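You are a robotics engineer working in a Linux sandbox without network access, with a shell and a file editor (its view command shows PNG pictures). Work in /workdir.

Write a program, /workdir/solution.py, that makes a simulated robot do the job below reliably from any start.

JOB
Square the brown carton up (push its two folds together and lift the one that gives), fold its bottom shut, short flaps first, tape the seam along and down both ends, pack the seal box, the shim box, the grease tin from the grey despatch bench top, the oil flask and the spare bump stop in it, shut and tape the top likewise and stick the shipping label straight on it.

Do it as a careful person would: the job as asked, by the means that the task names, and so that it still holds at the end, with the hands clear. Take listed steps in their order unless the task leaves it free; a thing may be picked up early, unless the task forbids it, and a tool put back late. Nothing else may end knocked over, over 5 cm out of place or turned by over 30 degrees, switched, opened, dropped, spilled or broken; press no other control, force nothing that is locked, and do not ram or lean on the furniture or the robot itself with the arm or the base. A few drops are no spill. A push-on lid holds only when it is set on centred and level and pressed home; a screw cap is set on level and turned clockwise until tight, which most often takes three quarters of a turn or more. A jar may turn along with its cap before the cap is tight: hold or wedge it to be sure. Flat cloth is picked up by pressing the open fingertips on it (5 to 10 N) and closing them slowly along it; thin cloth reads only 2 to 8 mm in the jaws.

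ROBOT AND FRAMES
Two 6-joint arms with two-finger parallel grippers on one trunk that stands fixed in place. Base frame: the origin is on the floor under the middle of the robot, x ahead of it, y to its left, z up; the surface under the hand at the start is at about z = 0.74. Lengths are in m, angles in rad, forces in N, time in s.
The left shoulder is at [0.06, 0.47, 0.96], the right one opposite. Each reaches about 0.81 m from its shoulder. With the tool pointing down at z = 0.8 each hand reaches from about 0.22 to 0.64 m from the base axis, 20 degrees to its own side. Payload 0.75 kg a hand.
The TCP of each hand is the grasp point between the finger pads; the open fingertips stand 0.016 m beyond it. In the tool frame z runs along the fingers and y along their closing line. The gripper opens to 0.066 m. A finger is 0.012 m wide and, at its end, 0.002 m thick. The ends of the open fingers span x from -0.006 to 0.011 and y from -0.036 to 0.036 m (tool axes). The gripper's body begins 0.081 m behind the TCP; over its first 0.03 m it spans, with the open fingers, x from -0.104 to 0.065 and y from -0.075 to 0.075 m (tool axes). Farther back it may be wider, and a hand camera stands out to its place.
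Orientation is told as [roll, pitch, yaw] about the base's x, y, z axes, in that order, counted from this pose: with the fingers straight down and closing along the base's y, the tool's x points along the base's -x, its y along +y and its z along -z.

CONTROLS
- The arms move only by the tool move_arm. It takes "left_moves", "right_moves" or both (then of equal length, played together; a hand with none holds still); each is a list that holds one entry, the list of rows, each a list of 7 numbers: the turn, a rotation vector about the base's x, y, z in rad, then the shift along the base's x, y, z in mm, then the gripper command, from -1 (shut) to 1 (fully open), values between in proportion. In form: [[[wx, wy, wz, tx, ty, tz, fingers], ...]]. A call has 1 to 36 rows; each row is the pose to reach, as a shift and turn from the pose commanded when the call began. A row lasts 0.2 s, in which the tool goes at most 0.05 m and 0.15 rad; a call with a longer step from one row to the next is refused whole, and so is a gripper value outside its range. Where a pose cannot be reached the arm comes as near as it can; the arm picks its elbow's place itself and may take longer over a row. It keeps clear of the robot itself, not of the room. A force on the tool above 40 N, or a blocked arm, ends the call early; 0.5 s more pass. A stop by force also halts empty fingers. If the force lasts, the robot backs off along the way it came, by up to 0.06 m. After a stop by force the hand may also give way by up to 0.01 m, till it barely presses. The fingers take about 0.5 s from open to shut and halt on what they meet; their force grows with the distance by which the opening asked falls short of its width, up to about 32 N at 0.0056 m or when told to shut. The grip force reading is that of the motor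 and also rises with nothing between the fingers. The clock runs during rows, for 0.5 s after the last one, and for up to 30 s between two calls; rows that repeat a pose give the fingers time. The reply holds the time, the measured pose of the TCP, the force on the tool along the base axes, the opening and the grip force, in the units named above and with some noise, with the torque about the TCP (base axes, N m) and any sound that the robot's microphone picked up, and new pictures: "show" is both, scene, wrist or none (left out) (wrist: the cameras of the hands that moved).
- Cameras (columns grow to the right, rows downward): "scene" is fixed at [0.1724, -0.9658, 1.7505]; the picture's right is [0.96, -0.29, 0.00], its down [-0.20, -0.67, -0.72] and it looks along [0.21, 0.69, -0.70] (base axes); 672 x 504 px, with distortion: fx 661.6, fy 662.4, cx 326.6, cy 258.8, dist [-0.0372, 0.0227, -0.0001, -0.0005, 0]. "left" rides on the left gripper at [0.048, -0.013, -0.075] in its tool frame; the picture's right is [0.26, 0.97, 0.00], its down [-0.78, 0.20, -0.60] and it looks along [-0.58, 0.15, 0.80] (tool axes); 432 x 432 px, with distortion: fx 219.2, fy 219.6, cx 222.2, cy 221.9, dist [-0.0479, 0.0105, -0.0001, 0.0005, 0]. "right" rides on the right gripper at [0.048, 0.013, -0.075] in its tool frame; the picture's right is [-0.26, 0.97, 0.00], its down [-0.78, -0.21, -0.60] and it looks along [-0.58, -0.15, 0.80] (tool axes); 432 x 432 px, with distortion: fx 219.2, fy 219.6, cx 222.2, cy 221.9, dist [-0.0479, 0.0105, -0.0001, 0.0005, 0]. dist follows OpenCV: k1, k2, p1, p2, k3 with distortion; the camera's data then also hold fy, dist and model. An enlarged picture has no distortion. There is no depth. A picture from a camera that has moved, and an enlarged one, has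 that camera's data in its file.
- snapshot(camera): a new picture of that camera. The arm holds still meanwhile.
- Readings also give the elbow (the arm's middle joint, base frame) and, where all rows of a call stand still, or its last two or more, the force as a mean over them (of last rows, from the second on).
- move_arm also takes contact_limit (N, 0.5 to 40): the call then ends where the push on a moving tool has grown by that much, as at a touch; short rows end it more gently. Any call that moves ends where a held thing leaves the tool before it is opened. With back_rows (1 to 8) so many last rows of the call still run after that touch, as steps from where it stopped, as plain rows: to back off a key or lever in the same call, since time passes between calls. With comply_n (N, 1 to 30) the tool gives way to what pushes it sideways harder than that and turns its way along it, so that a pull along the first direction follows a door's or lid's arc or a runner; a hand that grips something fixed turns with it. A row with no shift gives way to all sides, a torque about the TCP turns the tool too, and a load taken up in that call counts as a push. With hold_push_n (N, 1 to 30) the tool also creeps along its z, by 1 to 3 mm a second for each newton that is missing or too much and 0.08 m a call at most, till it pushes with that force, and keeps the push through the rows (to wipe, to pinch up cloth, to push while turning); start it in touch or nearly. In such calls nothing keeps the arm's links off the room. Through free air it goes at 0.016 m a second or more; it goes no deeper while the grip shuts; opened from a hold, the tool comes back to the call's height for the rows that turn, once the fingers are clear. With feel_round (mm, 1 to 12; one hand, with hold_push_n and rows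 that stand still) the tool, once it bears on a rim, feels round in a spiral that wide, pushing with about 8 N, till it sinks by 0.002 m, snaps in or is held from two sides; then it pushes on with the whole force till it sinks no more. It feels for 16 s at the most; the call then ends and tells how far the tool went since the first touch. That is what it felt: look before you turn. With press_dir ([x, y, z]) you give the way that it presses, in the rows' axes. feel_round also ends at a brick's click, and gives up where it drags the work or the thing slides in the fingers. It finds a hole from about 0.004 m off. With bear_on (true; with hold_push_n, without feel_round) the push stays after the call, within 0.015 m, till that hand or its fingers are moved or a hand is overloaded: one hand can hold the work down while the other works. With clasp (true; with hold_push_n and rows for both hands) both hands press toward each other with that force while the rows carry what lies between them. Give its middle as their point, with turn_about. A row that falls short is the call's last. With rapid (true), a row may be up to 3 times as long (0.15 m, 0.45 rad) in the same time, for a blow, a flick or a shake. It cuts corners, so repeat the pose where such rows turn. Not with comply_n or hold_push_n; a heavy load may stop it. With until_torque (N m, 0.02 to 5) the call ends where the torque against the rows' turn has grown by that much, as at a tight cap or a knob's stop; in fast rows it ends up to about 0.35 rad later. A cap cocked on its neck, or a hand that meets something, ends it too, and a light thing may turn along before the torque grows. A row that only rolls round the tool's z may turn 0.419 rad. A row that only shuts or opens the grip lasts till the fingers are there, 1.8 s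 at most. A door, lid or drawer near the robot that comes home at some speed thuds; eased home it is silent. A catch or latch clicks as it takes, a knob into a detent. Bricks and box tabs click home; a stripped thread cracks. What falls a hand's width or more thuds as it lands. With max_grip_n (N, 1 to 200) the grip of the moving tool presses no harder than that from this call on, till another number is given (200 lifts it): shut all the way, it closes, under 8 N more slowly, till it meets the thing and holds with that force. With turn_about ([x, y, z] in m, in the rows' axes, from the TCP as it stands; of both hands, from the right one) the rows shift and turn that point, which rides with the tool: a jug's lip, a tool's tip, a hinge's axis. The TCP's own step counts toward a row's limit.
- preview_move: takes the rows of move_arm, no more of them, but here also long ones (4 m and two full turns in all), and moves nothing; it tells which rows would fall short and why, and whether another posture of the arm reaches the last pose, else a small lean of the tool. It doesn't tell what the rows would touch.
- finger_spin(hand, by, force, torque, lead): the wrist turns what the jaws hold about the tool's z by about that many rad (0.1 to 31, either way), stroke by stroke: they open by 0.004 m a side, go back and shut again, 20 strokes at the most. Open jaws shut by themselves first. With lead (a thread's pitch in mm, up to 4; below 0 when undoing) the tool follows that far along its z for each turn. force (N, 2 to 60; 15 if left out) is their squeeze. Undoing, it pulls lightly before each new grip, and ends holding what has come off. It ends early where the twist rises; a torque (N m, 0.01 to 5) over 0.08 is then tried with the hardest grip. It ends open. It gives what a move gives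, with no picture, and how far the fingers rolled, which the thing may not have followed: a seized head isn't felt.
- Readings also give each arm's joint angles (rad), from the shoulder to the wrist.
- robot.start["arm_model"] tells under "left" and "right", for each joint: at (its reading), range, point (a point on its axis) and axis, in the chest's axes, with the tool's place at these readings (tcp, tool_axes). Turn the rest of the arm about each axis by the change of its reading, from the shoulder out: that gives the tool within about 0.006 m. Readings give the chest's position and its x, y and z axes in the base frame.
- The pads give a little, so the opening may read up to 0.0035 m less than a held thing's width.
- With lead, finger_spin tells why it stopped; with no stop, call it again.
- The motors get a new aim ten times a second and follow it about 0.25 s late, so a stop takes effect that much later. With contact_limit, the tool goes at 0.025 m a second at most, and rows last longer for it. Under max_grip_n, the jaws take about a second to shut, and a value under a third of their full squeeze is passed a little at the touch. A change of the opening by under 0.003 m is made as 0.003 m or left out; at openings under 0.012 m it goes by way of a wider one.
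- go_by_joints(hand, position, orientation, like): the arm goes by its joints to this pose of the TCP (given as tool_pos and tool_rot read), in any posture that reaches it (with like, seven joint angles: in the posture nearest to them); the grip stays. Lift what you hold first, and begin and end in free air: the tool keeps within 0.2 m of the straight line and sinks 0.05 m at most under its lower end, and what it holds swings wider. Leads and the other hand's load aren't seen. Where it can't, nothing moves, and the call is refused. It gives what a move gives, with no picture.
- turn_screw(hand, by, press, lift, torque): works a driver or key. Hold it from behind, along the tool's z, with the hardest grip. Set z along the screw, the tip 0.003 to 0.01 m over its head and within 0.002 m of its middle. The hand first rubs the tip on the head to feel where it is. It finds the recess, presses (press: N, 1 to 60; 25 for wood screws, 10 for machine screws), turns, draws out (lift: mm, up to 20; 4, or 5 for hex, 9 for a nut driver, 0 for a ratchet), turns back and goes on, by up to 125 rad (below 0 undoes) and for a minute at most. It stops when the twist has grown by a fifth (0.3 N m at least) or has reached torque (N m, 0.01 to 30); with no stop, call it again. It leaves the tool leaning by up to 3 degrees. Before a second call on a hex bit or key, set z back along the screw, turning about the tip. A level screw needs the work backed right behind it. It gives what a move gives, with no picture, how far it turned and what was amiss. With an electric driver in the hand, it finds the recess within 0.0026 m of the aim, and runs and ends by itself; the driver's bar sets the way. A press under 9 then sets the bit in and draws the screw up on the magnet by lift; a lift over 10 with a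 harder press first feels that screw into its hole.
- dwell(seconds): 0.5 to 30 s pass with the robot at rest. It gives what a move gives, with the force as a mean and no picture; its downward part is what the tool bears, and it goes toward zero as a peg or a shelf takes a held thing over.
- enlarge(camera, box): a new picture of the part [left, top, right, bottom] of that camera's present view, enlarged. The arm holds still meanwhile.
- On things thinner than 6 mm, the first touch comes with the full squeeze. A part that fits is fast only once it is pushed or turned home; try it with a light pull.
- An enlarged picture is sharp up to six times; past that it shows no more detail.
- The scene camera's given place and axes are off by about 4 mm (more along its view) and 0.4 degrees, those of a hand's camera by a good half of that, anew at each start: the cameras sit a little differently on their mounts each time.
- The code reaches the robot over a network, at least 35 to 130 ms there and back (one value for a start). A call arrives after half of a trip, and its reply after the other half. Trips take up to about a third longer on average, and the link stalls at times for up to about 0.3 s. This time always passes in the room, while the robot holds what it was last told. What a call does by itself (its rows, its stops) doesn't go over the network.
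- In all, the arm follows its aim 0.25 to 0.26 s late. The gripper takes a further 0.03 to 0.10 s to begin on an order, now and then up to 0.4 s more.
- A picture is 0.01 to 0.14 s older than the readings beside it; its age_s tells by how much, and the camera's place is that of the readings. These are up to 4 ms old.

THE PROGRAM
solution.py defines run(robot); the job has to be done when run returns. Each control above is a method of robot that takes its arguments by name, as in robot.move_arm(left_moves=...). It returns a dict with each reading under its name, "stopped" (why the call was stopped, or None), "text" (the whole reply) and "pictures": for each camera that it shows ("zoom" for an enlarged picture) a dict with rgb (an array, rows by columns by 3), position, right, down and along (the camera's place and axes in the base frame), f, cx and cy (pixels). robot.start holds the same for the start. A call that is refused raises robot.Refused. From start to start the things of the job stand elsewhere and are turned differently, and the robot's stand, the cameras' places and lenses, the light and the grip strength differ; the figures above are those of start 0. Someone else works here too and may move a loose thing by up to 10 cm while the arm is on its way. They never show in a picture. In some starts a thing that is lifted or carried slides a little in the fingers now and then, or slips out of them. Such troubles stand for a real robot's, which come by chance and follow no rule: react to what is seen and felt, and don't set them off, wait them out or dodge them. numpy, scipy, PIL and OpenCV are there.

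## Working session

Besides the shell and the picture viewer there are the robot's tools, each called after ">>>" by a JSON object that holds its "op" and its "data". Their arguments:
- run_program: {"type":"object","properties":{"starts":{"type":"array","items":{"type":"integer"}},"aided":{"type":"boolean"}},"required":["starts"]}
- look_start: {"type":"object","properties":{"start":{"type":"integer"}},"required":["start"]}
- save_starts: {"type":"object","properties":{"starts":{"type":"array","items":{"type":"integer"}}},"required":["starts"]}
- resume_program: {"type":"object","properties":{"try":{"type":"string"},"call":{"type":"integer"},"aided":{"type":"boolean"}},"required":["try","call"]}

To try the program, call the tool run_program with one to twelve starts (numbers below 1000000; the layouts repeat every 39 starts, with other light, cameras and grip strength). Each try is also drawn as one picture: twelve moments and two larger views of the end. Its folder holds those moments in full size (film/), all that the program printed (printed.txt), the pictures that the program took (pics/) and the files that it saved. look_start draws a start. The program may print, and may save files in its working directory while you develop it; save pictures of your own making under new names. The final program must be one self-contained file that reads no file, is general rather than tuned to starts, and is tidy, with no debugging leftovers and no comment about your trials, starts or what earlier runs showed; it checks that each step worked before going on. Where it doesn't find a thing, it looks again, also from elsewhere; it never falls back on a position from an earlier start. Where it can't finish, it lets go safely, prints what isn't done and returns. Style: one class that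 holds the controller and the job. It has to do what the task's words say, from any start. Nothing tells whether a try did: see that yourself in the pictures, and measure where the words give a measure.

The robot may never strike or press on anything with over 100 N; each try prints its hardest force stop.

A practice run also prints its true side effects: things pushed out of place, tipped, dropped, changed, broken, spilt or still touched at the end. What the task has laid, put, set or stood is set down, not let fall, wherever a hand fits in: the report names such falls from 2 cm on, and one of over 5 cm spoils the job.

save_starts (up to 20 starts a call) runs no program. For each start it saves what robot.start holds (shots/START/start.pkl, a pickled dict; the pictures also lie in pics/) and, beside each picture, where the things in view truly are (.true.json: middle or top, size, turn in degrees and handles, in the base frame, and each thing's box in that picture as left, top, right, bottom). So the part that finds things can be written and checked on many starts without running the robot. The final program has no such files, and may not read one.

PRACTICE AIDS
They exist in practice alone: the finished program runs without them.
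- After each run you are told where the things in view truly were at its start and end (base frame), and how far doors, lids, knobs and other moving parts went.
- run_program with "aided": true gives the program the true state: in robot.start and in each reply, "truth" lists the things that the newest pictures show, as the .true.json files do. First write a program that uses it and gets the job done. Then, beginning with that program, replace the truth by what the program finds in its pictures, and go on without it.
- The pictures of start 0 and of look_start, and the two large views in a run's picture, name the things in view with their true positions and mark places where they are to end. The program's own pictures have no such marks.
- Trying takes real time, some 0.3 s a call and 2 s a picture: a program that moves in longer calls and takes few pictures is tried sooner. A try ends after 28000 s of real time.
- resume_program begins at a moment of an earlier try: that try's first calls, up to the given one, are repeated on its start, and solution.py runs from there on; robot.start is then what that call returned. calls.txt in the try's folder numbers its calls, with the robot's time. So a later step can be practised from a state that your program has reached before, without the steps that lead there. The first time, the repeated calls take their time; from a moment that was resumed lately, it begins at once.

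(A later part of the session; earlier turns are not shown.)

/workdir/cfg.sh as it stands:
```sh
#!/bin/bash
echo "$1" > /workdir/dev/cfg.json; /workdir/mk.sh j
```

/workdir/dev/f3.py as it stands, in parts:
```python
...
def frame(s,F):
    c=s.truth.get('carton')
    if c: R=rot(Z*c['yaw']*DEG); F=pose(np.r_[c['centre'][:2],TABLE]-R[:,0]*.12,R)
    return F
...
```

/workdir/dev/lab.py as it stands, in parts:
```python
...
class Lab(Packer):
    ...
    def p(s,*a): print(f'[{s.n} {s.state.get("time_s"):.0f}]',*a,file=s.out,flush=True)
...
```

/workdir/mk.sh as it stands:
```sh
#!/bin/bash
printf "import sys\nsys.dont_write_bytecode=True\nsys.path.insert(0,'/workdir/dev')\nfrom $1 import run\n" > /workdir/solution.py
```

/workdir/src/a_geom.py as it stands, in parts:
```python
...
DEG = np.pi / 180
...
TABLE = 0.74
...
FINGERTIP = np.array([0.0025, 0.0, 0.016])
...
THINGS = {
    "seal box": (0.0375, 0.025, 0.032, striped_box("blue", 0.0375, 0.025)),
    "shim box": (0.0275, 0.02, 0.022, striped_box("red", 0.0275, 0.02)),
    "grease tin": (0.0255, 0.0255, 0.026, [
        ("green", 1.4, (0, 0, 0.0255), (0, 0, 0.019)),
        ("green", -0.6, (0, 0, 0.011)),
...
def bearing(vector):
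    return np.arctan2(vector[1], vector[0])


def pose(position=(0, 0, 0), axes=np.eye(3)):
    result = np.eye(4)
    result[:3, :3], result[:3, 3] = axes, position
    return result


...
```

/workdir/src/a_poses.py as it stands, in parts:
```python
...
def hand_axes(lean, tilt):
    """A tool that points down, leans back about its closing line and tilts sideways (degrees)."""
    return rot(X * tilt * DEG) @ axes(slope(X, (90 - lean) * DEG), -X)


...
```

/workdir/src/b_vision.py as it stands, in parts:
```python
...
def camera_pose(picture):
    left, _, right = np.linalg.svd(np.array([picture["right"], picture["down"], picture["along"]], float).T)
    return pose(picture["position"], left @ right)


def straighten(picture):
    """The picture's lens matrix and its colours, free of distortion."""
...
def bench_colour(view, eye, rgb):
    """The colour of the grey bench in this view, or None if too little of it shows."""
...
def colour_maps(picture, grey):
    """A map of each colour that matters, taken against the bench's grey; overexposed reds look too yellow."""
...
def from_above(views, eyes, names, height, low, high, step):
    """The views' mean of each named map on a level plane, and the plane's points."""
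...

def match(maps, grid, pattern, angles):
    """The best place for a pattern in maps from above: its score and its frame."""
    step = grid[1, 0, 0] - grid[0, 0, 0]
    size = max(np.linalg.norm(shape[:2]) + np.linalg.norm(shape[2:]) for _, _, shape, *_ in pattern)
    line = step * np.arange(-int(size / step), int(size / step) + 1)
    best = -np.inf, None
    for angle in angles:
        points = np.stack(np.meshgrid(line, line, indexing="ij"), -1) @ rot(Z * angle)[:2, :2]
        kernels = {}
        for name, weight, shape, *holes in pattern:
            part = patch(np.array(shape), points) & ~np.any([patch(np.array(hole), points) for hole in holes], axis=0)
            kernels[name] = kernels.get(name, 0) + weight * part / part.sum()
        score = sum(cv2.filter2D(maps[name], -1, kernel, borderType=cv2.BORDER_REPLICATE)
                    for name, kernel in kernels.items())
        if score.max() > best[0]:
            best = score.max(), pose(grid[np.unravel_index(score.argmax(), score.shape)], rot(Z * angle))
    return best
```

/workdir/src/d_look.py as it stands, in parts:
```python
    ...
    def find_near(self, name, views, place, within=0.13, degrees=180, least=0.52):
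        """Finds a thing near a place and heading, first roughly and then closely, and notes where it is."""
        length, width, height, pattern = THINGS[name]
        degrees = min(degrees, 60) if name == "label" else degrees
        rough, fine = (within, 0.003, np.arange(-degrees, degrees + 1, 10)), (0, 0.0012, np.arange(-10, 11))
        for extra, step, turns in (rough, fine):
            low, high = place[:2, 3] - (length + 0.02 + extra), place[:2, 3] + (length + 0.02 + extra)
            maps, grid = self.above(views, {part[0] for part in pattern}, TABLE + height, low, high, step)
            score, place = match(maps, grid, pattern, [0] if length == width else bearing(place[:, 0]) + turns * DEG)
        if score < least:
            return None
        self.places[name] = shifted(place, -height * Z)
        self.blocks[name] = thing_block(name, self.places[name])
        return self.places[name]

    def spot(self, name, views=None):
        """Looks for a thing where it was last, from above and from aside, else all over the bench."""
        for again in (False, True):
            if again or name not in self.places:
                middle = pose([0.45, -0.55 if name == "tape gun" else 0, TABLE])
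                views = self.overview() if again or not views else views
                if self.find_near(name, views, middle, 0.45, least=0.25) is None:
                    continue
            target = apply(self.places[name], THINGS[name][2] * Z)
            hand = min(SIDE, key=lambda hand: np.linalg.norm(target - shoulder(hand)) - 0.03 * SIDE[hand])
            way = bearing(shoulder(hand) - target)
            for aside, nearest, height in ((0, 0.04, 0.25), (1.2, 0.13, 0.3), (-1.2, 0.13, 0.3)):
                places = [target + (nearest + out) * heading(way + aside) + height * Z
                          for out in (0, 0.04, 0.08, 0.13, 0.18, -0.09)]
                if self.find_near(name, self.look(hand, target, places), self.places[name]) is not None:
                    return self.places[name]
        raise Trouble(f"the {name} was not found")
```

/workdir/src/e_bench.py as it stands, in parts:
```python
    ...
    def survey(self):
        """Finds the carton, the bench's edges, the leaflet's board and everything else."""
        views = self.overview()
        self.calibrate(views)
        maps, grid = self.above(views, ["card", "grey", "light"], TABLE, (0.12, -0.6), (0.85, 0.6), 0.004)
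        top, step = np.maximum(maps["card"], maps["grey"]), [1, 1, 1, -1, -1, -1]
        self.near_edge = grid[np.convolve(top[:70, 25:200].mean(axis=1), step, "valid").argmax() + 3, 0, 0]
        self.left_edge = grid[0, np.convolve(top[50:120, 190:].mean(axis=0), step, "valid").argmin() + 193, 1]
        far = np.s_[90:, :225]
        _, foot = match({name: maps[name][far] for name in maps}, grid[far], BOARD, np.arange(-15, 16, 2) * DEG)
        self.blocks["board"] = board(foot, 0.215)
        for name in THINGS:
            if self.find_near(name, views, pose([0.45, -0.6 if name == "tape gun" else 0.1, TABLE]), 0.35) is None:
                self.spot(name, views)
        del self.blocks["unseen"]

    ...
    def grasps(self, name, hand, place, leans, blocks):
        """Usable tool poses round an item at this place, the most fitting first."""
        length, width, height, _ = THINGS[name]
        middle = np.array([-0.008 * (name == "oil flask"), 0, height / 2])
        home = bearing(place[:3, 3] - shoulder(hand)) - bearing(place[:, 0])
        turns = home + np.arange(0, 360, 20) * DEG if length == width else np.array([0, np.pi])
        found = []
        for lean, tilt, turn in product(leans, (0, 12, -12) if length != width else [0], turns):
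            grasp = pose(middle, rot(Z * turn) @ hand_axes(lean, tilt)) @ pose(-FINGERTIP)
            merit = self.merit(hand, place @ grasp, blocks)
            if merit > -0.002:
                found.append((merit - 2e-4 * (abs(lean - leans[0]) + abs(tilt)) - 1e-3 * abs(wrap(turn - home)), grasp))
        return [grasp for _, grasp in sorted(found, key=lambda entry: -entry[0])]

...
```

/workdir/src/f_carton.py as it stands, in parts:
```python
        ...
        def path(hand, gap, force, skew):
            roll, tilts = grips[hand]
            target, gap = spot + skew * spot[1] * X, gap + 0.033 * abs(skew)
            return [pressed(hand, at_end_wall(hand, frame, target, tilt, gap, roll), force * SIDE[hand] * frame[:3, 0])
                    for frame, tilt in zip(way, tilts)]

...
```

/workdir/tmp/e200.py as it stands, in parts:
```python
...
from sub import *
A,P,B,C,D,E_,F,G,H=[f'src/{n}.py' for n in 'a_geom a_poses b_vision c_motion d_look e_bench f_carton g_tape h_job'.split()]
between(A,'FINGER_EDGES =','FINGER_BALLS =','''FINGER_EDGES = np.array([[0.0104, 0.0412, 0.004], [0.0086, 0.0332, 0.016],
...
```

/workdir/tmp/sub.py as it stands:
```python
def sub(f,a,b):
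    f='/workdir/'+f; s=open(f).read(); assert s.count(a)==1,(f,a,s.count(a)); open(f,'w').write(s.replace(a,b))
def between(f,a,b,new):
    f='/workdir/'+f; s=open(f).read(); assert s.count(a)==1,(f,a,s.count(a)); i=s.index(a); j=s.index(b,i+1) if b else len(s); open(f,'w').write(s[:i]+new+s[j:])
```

View /workdir/tmp/m1.png

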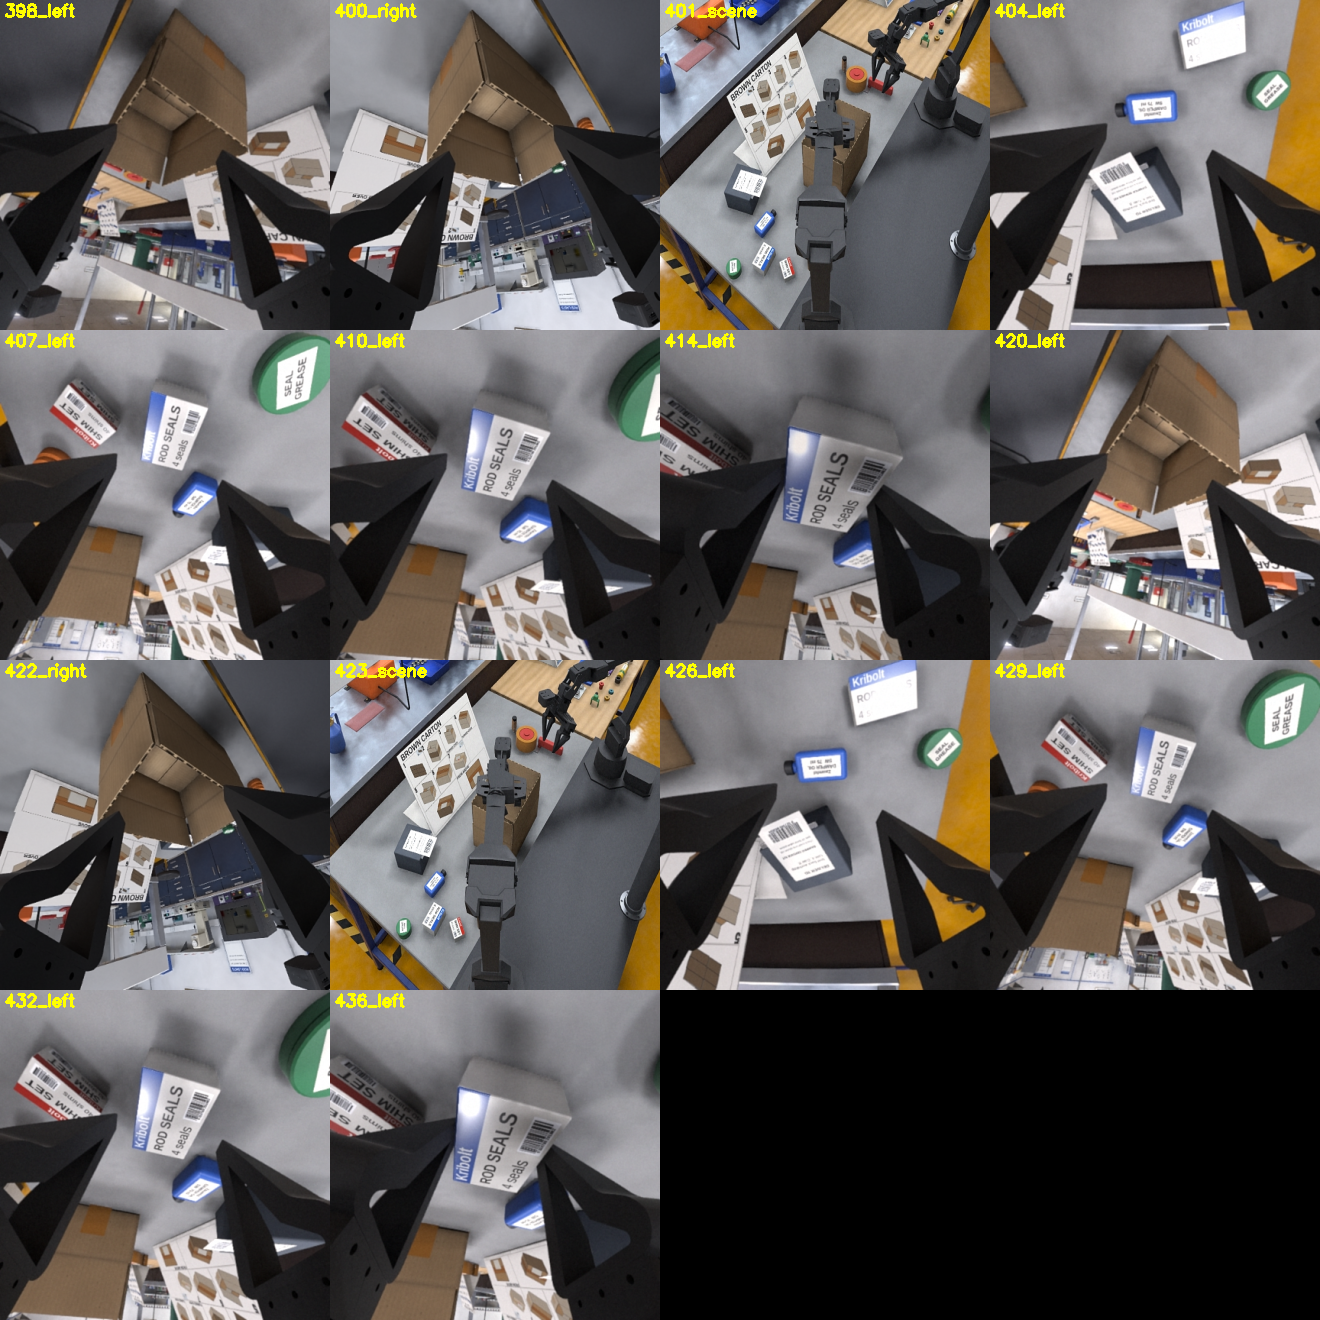

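```bash
cd /workdir && printf 'def run(robot):\n    robot.dwell(seconds=2)\n' > solution.py; sed -n '118,126p' runs/108_start4/calls.txt; sed -n '76,83p' runs/105_start1/calls.txt
```

```text
118 177.3 s snapshot
119 178.9 s move_arm
120 182.5 s move_arm
121 183.6 s dwell
122 183.6 s snapshot
123 186.3 s move_arm
124 188.1 s move_arm
125 190.3 s move_arm
126 192.5 s move_arm
76 120.8 s move_arm
77 121.9 s dwell
78 121.9 s snapshot
79 123.5 s move_arm
80 125.6 s move_arm
81 127.0 s move_arm
82 129.3 s move_arm
83 131.5 s move_arm
```

>>> {"op": "resume_program", "data": {"try": "108_start4", "call": 124}}

```text
start 4: the program ran to its end; ended at 191 s after 1 calls; force stops 0; side effects: none; picture: runs/112_start4/film.png
truly, at the start (base frame, m): brown carton middle [0.411, -0.306, 0.742], turned -100.0 degrees; seal box middle [0.334, 0.146, 0.756], turned 15.0 degrees; brown carton inside top [0.367, -0.298, 0.828], turned -100.0 degrees; shim box middle [0.26, -0.079, 0.751], turned 85.0 degrees; grease tin middle [0.344, -0.108, 0.753], turned -83.0 degrees; oil flask middle [0.389, -0.007, 0.755], turned 24.0 degrees; spare bump stop middle [0.441, 0.099, 0.76], turned 37.0 degrees; shipping label middle [0.525, -0.005, 0.815], turned -90.0 degrees; label feeder middle [0.551, -0.005, 0.777], turned -90.0 degrees; brown carton back wall middle [0.38, -0.473, 0.752], turned to 178.0 degrees (shut 90.0, open 0.0); brown carton back bottom flap middle [0.288, -0.457, 0.752], turned to 0.0 degrees (shut 90.0, open 0.0); brown carton back top flap middle [0.473, -0.49, 0.752], turned to 0.0 degrees (shut 90.0, open 0.0); brown carton right wall middle [0.374, -0.508, 0.745], turned to 2.0 degrees (shut 90.0, open 0.0); brown carton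 left bottom flap middle [0.329, -0.256, 0.749], turned to 0.0 degrees (shut 90.0, open 0.0); brown carton right bottom flap middle [0.286, -0.492, 0.745], turned to -0.0 degrees (shut 90.0, open 0.0); brown carton right top flap middle [0.463, -0.524, 0.745], turned to -0.0 degrees (shut 90.0, open 0.0)
truly, at the end (base frame, m): brown carton middle [0.411, -0.306, 0.742], turned -100.0 degrees; seal box middle [0.334, 0.146, 0.756], turned 15.0 degrees; brown carton inside top [0.367, -0.298, 0.828], turned -100.0 degrees; shim box middle [0.258, -0.079, 0.751], turned 86.0 degrees; grease tin middle [0.344, -0.108, 0.753], turned -83.0 degrees; oil flask middle [0.462, 0.182, 0.755], turned -36.0 degrees; spare bump stop middle [0.234, 0.161, 0.76], turned -42.0 degrees; shipping label middle [0.525, -0.005, 0.815], turned -90.0 degrees; brown carton left bottom flap middle [0.329, -0.256, 0.749], turned to 0.0 degrees (shut 90.0, open 0.0); brown carton front bottom flap middle [0.318, -0.289, 0.742], turned to 0.0 degrees (shut 90.0, open 0.0); brown carton left wall middle [0.417, -0.272, 0.749], turned to 2.0 degrees (shut 90.0, open 0.0); label feeder middle [0.551, -0.005, 0.777], turned -90.0 degrees; brown carton back bottom flap middle [0.288, -0.457, 0.752], turned to 0.0 degrees (shut 90.0, open 0.0); brown carton right bottom flap middle [0.286, -0.492, 0.745], turned to -0.0 degrees (shut 90.0, open 0.0); brown carton back wall middle [0.38, -0.473, 0.752], turned to 178.0 degrees (shut 90.0, open 0.0); brown carton left top flap middle [0.506, -0.288, 0.749], turned to 0.0 degrees (shut 90.0, open 0.0)
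truly, parts that move: brown carton back wall turns from 90 (shut) to 0 (open) degrees: 178 at the start, 178 to 178 on the way, 178 at the end; brown carton back bottom flap turns from 90 (shut) to 0 (open) degrees: 0 at the start, 0 to 0 on the way, 0 at the end; brown carton back top flap turns from 90 (shut) to 0 (open) degrees: 0 at the start, 0 to 0 on the way, 0 at the end; brown carton right wall turns from 90 (shut) to 0 (open) degrees: 2 at the start, 2 to 2 on the way, 2 at the end; brown carton left bottom flap turns from 90 (shut) to 0 (open) degrees: 0 at the start, 0 to 0 on the way, 0 at the end; brown carton right bottom flap turns from 90 (shut) to 0 (open) degrees: -0 at the start, -0 to -0 on the way, -0 at the end; brown carton right top flap turns from 90 (shut) to 0 (open) degrees: -0 at the start, -0 to -0 on the way, -0 at the end; brown carton left wall turns from 90 (shut) to 0 (open) degrees: 2 at the start, 2 to 2 on the way, 2 at the end
```

>>> {"op": "resume_program", "data": {"try": "105_start1", "call": 81}}

```text
start 1: the program ran to its end; ended at 130 s after 1 calls; force stops 0; side effects: w kit grease was dropped, not set down; grease tin was let fall 7 cm into its place; picture: runs/113_start1/film.png
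truly, at the start (base frame, m): brown carton middle [0.47, -0.115, 0.742], turned -90.0 degrees; seal box middle [0.458, 0.29, 0.756], turned 163.0 degrees; brown carton inside top [0.425, -0.115, 0.828], turned -90.0 degrees; shim box middle [0.424, 0.106, 0.751], turned -175.0 degrees; grease tin middle [0.337, 0.213, 0.753], turned -52.0 degrees; oil flask middle [0.44, 0.193, 0.755], turned -93.0 degrees; spare bump stop middle [0.54, 0.072, 0.76], turned 147.0 degrees; shipping label middle [0.625, 0.145, 0.815], turned -90.0 degrees; brown carton left bottom flap middle [0.38, -0.08, 0.749], turned to 0.0 degrees (shut 90.0, open 0.0); brown carton front bottom flap middle [0.376, -0.115, 0.742], turned to 0.0 degrees (shut 90.0, open 0.0); label feeder middle [0.651, 0.145, 0.777], turned -90.0 degrees; brown carton back bottom flap middle [0.376, -0.285, 0.752], turned to 0.0 degrees (shut 90.0, open 0.0); brown carton left wall middle [0.47, -0.08, 0.749], turned to 2.0 degrees (shut 90.0, open 0.0); brown carton right bottom flap middle [0.38, -0.32, 0.745], turned to -0.0 degrees (shut 90.0, open 0.0); brown carton back wall middle [0.47, -0.285, 0.752], turned to 178.0 degrees (shut 90.0, open 0.0); brown carton left top flap middle [0.56, -0.08, 0.749], turned to 0.0 degrees (shut 90.0, open 0.0)
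truly, at the end (base frame, m): brown carton middle [0.47, -0.115, 0.742], turned -90.0 degrees; seal box middle [0.458, 0.29, 0.756], turned 163.0 degrees; brown carton inside top [0.425, -0.115, 0.828], turned -90.0 degrees; shim box middle [0.424, 0.106, 0.751], turned -175.0 degrees; grease tin middle [0.353, 0.263, 0.753], turned -26.0 degrees; oil flask middle [0.44, 0.193, 0.755], turned -93.0 degrees; spare bump stop middle [0.54, 0.072, 0.76], turned 147.0 degrees; shipping label middle [0.625, 0.145, 0.815], turned -90.0 degrees; label feeder middle [0.651, 0.145, 0.777], turned -90.0 degrees; brown carton right bottom flap middle [0.38, -0.32, 0.745], turned to -0.0 degrees (shut 90.0, open 0.0); brown carton back bottom flap middle [0.376, -0.285, 0.752], turned to 0.0 degrees (shut 90.0, open 0.0); brown carton left bottom flap middle [0.38, -0.08, 0.749], turned to 0.0 degrees (shut 90.0, open 0.0); red tape gun middle [0.499, -0.548, 0.769], turned 5.0 degrees; brown carton left wall middle [0.47, -0.08, 0.749], turned to 2.0 degrees (shut 90.0, open 0.0); brown carton right wall middle [0.47, -0.32, 0.745], turned to 2.0 degrees (shut 90.0, open 0.0); brown carton back wall middle [0.47, -0.285, 0.752], turned to 178.0 degrees (shut 90.0, open 0.0)
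truly, parts that move: brown carton left bottom flap turns from 90 (shut) to 0 (open) degrees: 0 at the start, 0 to 0 on the way, 0 at the end; brown carton front bottom flap turns from 90 (shut) to 0 (open) degrees: 0 at the start, 0 to 0 on the way, 0 at the end; brown carton back bottom flap turns from 90 (shut) to 0 (open) degrees: 0 at the start, 0 to 0 on the way, 0 at the end; brown carton left wall turns from 90 (shut) to 0 (open) degrees: 2 at the start, 2 to 2 on the way, 2 at the end; brown carton right bottom flap turns from 90 (shut) to 0 (open) degrees: -0 at the start, -0 to -0 on the way, -0 at the end; brown carton back wall turns from 90 (shut) to 0 (open) degrees: 178 at the start, 178 to 178 on the way, 178 at the end; brown carton left top flap turns from 90 (shut) to 0 (open) degrees: 0 at the start, 0 to 0 on the way, 0 at the end; brown carton right wall turns from 90 (shut) to 0 (open) degrees: 2 at the start, 2 to 2 on the way, 2 at the end
```

```bash
cd /workdir && cat runs/111_start51/pics/414_left.json | head -c 900; echo; cat > tmp/t60.py <<'E'
import sys; sys.path.insert(0,'/workdir/dev')
from lab import *
def load(run,n):
    f=glob.glob(f'/workdir/runs/{run}/pics/{n:03d}_*.png')[0]; p=json.load(open(f[:-3]+'json')); p['rgb']=cv2.imread(f)[...,::-1].copy()
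    lens,rgb=straighten(p); v=dict(lens=lens); eye=camera_pose(p); g=bench_colour(v,eye,rgb)
    return v,eye,rgb,g
if __name__=='__main__':
  grey=np.float32([140,145,155]); out=[]
  for n in (404,407,410,414,436):
    v,eye,rgb,g=load('111_start51',n); grey=grey if g is None else g; v.update(colour_maps(rgb,grey)); v['known']=np.ones(rgb.shape[:2],np.float32)
    L,W,H,pat=THINGS['seal box']; c=np.array([.367,.384])
    maps,grid=from_above([v],[eye],['blue','light'],TABLE+H,c-.08,c+.08,.002)
    s,P=match(maps,grid,pat,np.arange(0,360,5)*DEG); print(n,g,round(s,2),P[:2,3],bearing(P[:,0])/DEG)
    out.append(np.vstack([cv2.resize(np.clip(m*255,0,255).astype(np.uint8),(240,240)) for m in (maps['blue'],maps['light']+.5)]))
  cv2.imwrite('/workdir/tmp/m1.png',np.hstack(out))
E
cd tmp && python3 t60.py
```

```text
{"position": [0.3532, 0.4485, 0.8316], "right": [0.9472, 0.3012, -0.1099], "down": [0.2709, -0.5689, 0.7764], "along": [0.1713, -0.7652, -0.6205], "f": 219.2, "cx": 222.2, "cy": 221.9, "fy": 219.6, "dist": [-0.0479, 0.0105, -0.0001, 0.0005, 0], "model": "radial", "age_s": 0.043}
404 [133.209 131.77  136.265] 0.71 [0.369 0.398] 95.0
407 [170.385 168.423 173.223] 0.82 [0.363 0.382] 95.0
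410 [160.058 158.146 162.805] 0.77 [0.365 0.38 ] 95.0
414 [145.948 143.982 148.574] 0.88 [0.429 0.304] 90.0
436 [169.672 167.536 172.72 ] 0.86 [0.429 0.304] 85.0
```

View /workdir/tmp/m1.png

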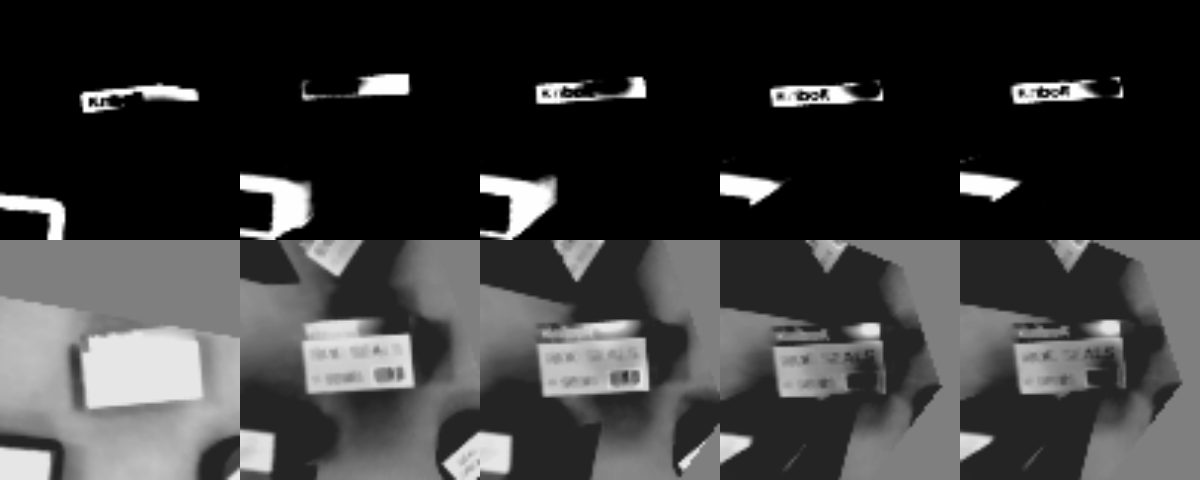

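```bash
cd /workdir && cat > tmp/e202.py <<'E'
import sys; sys.path.insert(0,'tmp')
from sub import *
A,P,B,C,D,E_,F,G,H=[f'src/{n}.py' for n in 'a_geom a_poses b_vision c_motion d_look e_bench f_carton g_tape h_job'.split()]
sub(B,'''def match(maps, grid, pattern, angles):
    """The best place for a pattern in maps from above: its score and its frame."""
    step = grid[1, 0, 0] - grid[0, 0, 0]
''','''def match(maps, grid, pattern, angles, border=0.0):
    """The best place for a pattern in maps from above, at least border inside of them: its score and its frame."""
    step = grid[1, 0, 0] - grid[0, 0, 0]
    inner = tuple(slice(int(border / step), count - int(border / step)) for count in grid.shape[:2])
''')
sub(B,'''                    for name, kernel in kernels.items())
        if score.max() > best[0]:
            best = score.max(), pose(grid[np.unravel_index''','''                    for name, kernel in kernels.items())[inner]
        if score.max() > best[0]:
            best = score.max(), pose(grid[inner][np.unravel_index''')
sub(D,'''            score, place = match(maps, grid, pattern, [0] if length == width else bearing(place[:, 0]) + turns * DEG)
''','''            angles = [0] if length == width else bearing(place[:, 0]) + turns * DEG
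            score, place = match(maps, grid, pattern, angles, length + 0.005)
''')
sub(D,'''middle = pose([0.45, -0.55 if name == "tape gun" else 0, TABLE])''','''middle = pose([0.45, -0.55 if name == "tape gun" else 0.05, TABLE])''')
sub(E_,'''else 0.1, TABLE]), 0.35) is None''','''else 0.1, TABLE]), 0.38) is None''')
sub(E_,'''        middle = np.array([-0.008 * (name == "oil flask"), 0, height / 2])
''','''        depth = 0.009 if length == width else 0.003
        middle = np.array([-0.008 * (name == "oil flask"), 0, height / 2 + depth / 3])
''')
sub(E_,'''hand_axes(lean, tilt)) @ pose(-FINGERTIP)
            merit''','''hand_axes(lean, tilt)) @ pose(depth * Z - FINGERTIP)
            merit''')
sub(E_,'''"""Usable tool poses round an item at this place, the most fitting first."""''','''"""Usable tool poses round an item at this place, the most fitting first. Round items sit deep in the jaws."""''')
E
python3 tmp/e202.py; ./cfg.sh '{"fatal":6,"rolls":1}'; cat sum.sh; cat rolls.sh
```

```text
#!/bin/bash
# sum.sh run : one block per start
for d in $(ls -d /workdir/runs/$1_* | sort -V); do echo -n "== $(basename $d) "; grep -hE "CK|RECOVER|TROUBLE|END|Error|tape \[|\] label [-0-9N]|plan" $d/log.txt | sed "s/'attempt', //; s/'//g" | cut -c1-${2:-150} | awk '/CK/{printf "%s:%s ",$4,$5; c=1; next}{if(c)print ""; c=0; print}'; echo; done | grep -v '^$'
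for d in $(ls -d runs/$1_* | sort -V); do grep -E "locate|sight|true roller|tape \[|roll \[" $d/log.txt | sed 's/^\[[0-9 ]*\] *//' | python3 -c "
import sys,re
num=lambda s:[float(x) for x in re.findall(r'-?\d+\.?\d*',s)]
o=''
for l in sys.stdin:
    if l.startswith('locate'): e=num(l.split('err')[1])[:4]
    elif l.startswith('sight'): o+=f'\n  loc {e[1]:.0f} {e[3]:.0f} gun {num(l.split(\"err\")[1])[1]:.0f} y:'; n=0
    elif l.startswith('roll'): r=num(l)
    elif l.startswith('true'):
        v=num(l)
        if r[1] in(.009,.016,.045) or r[0] in(.04,-.1) or r[2]==88: o+=f' {v[1]:.0f}'
        if n==0 or r[1]==.016: c=f' carton {v[-4]:.0f} {v[-3]:.0f} {v[-1]}'
        if n==0: c0=c
        n+=1
        if r[0]==-.07: o+=c0+' ->'+c[7:]
    elif l.startswith('tape'): o+=' '+l.strip()[5:]
print('$d'[5:],o)"; done
```

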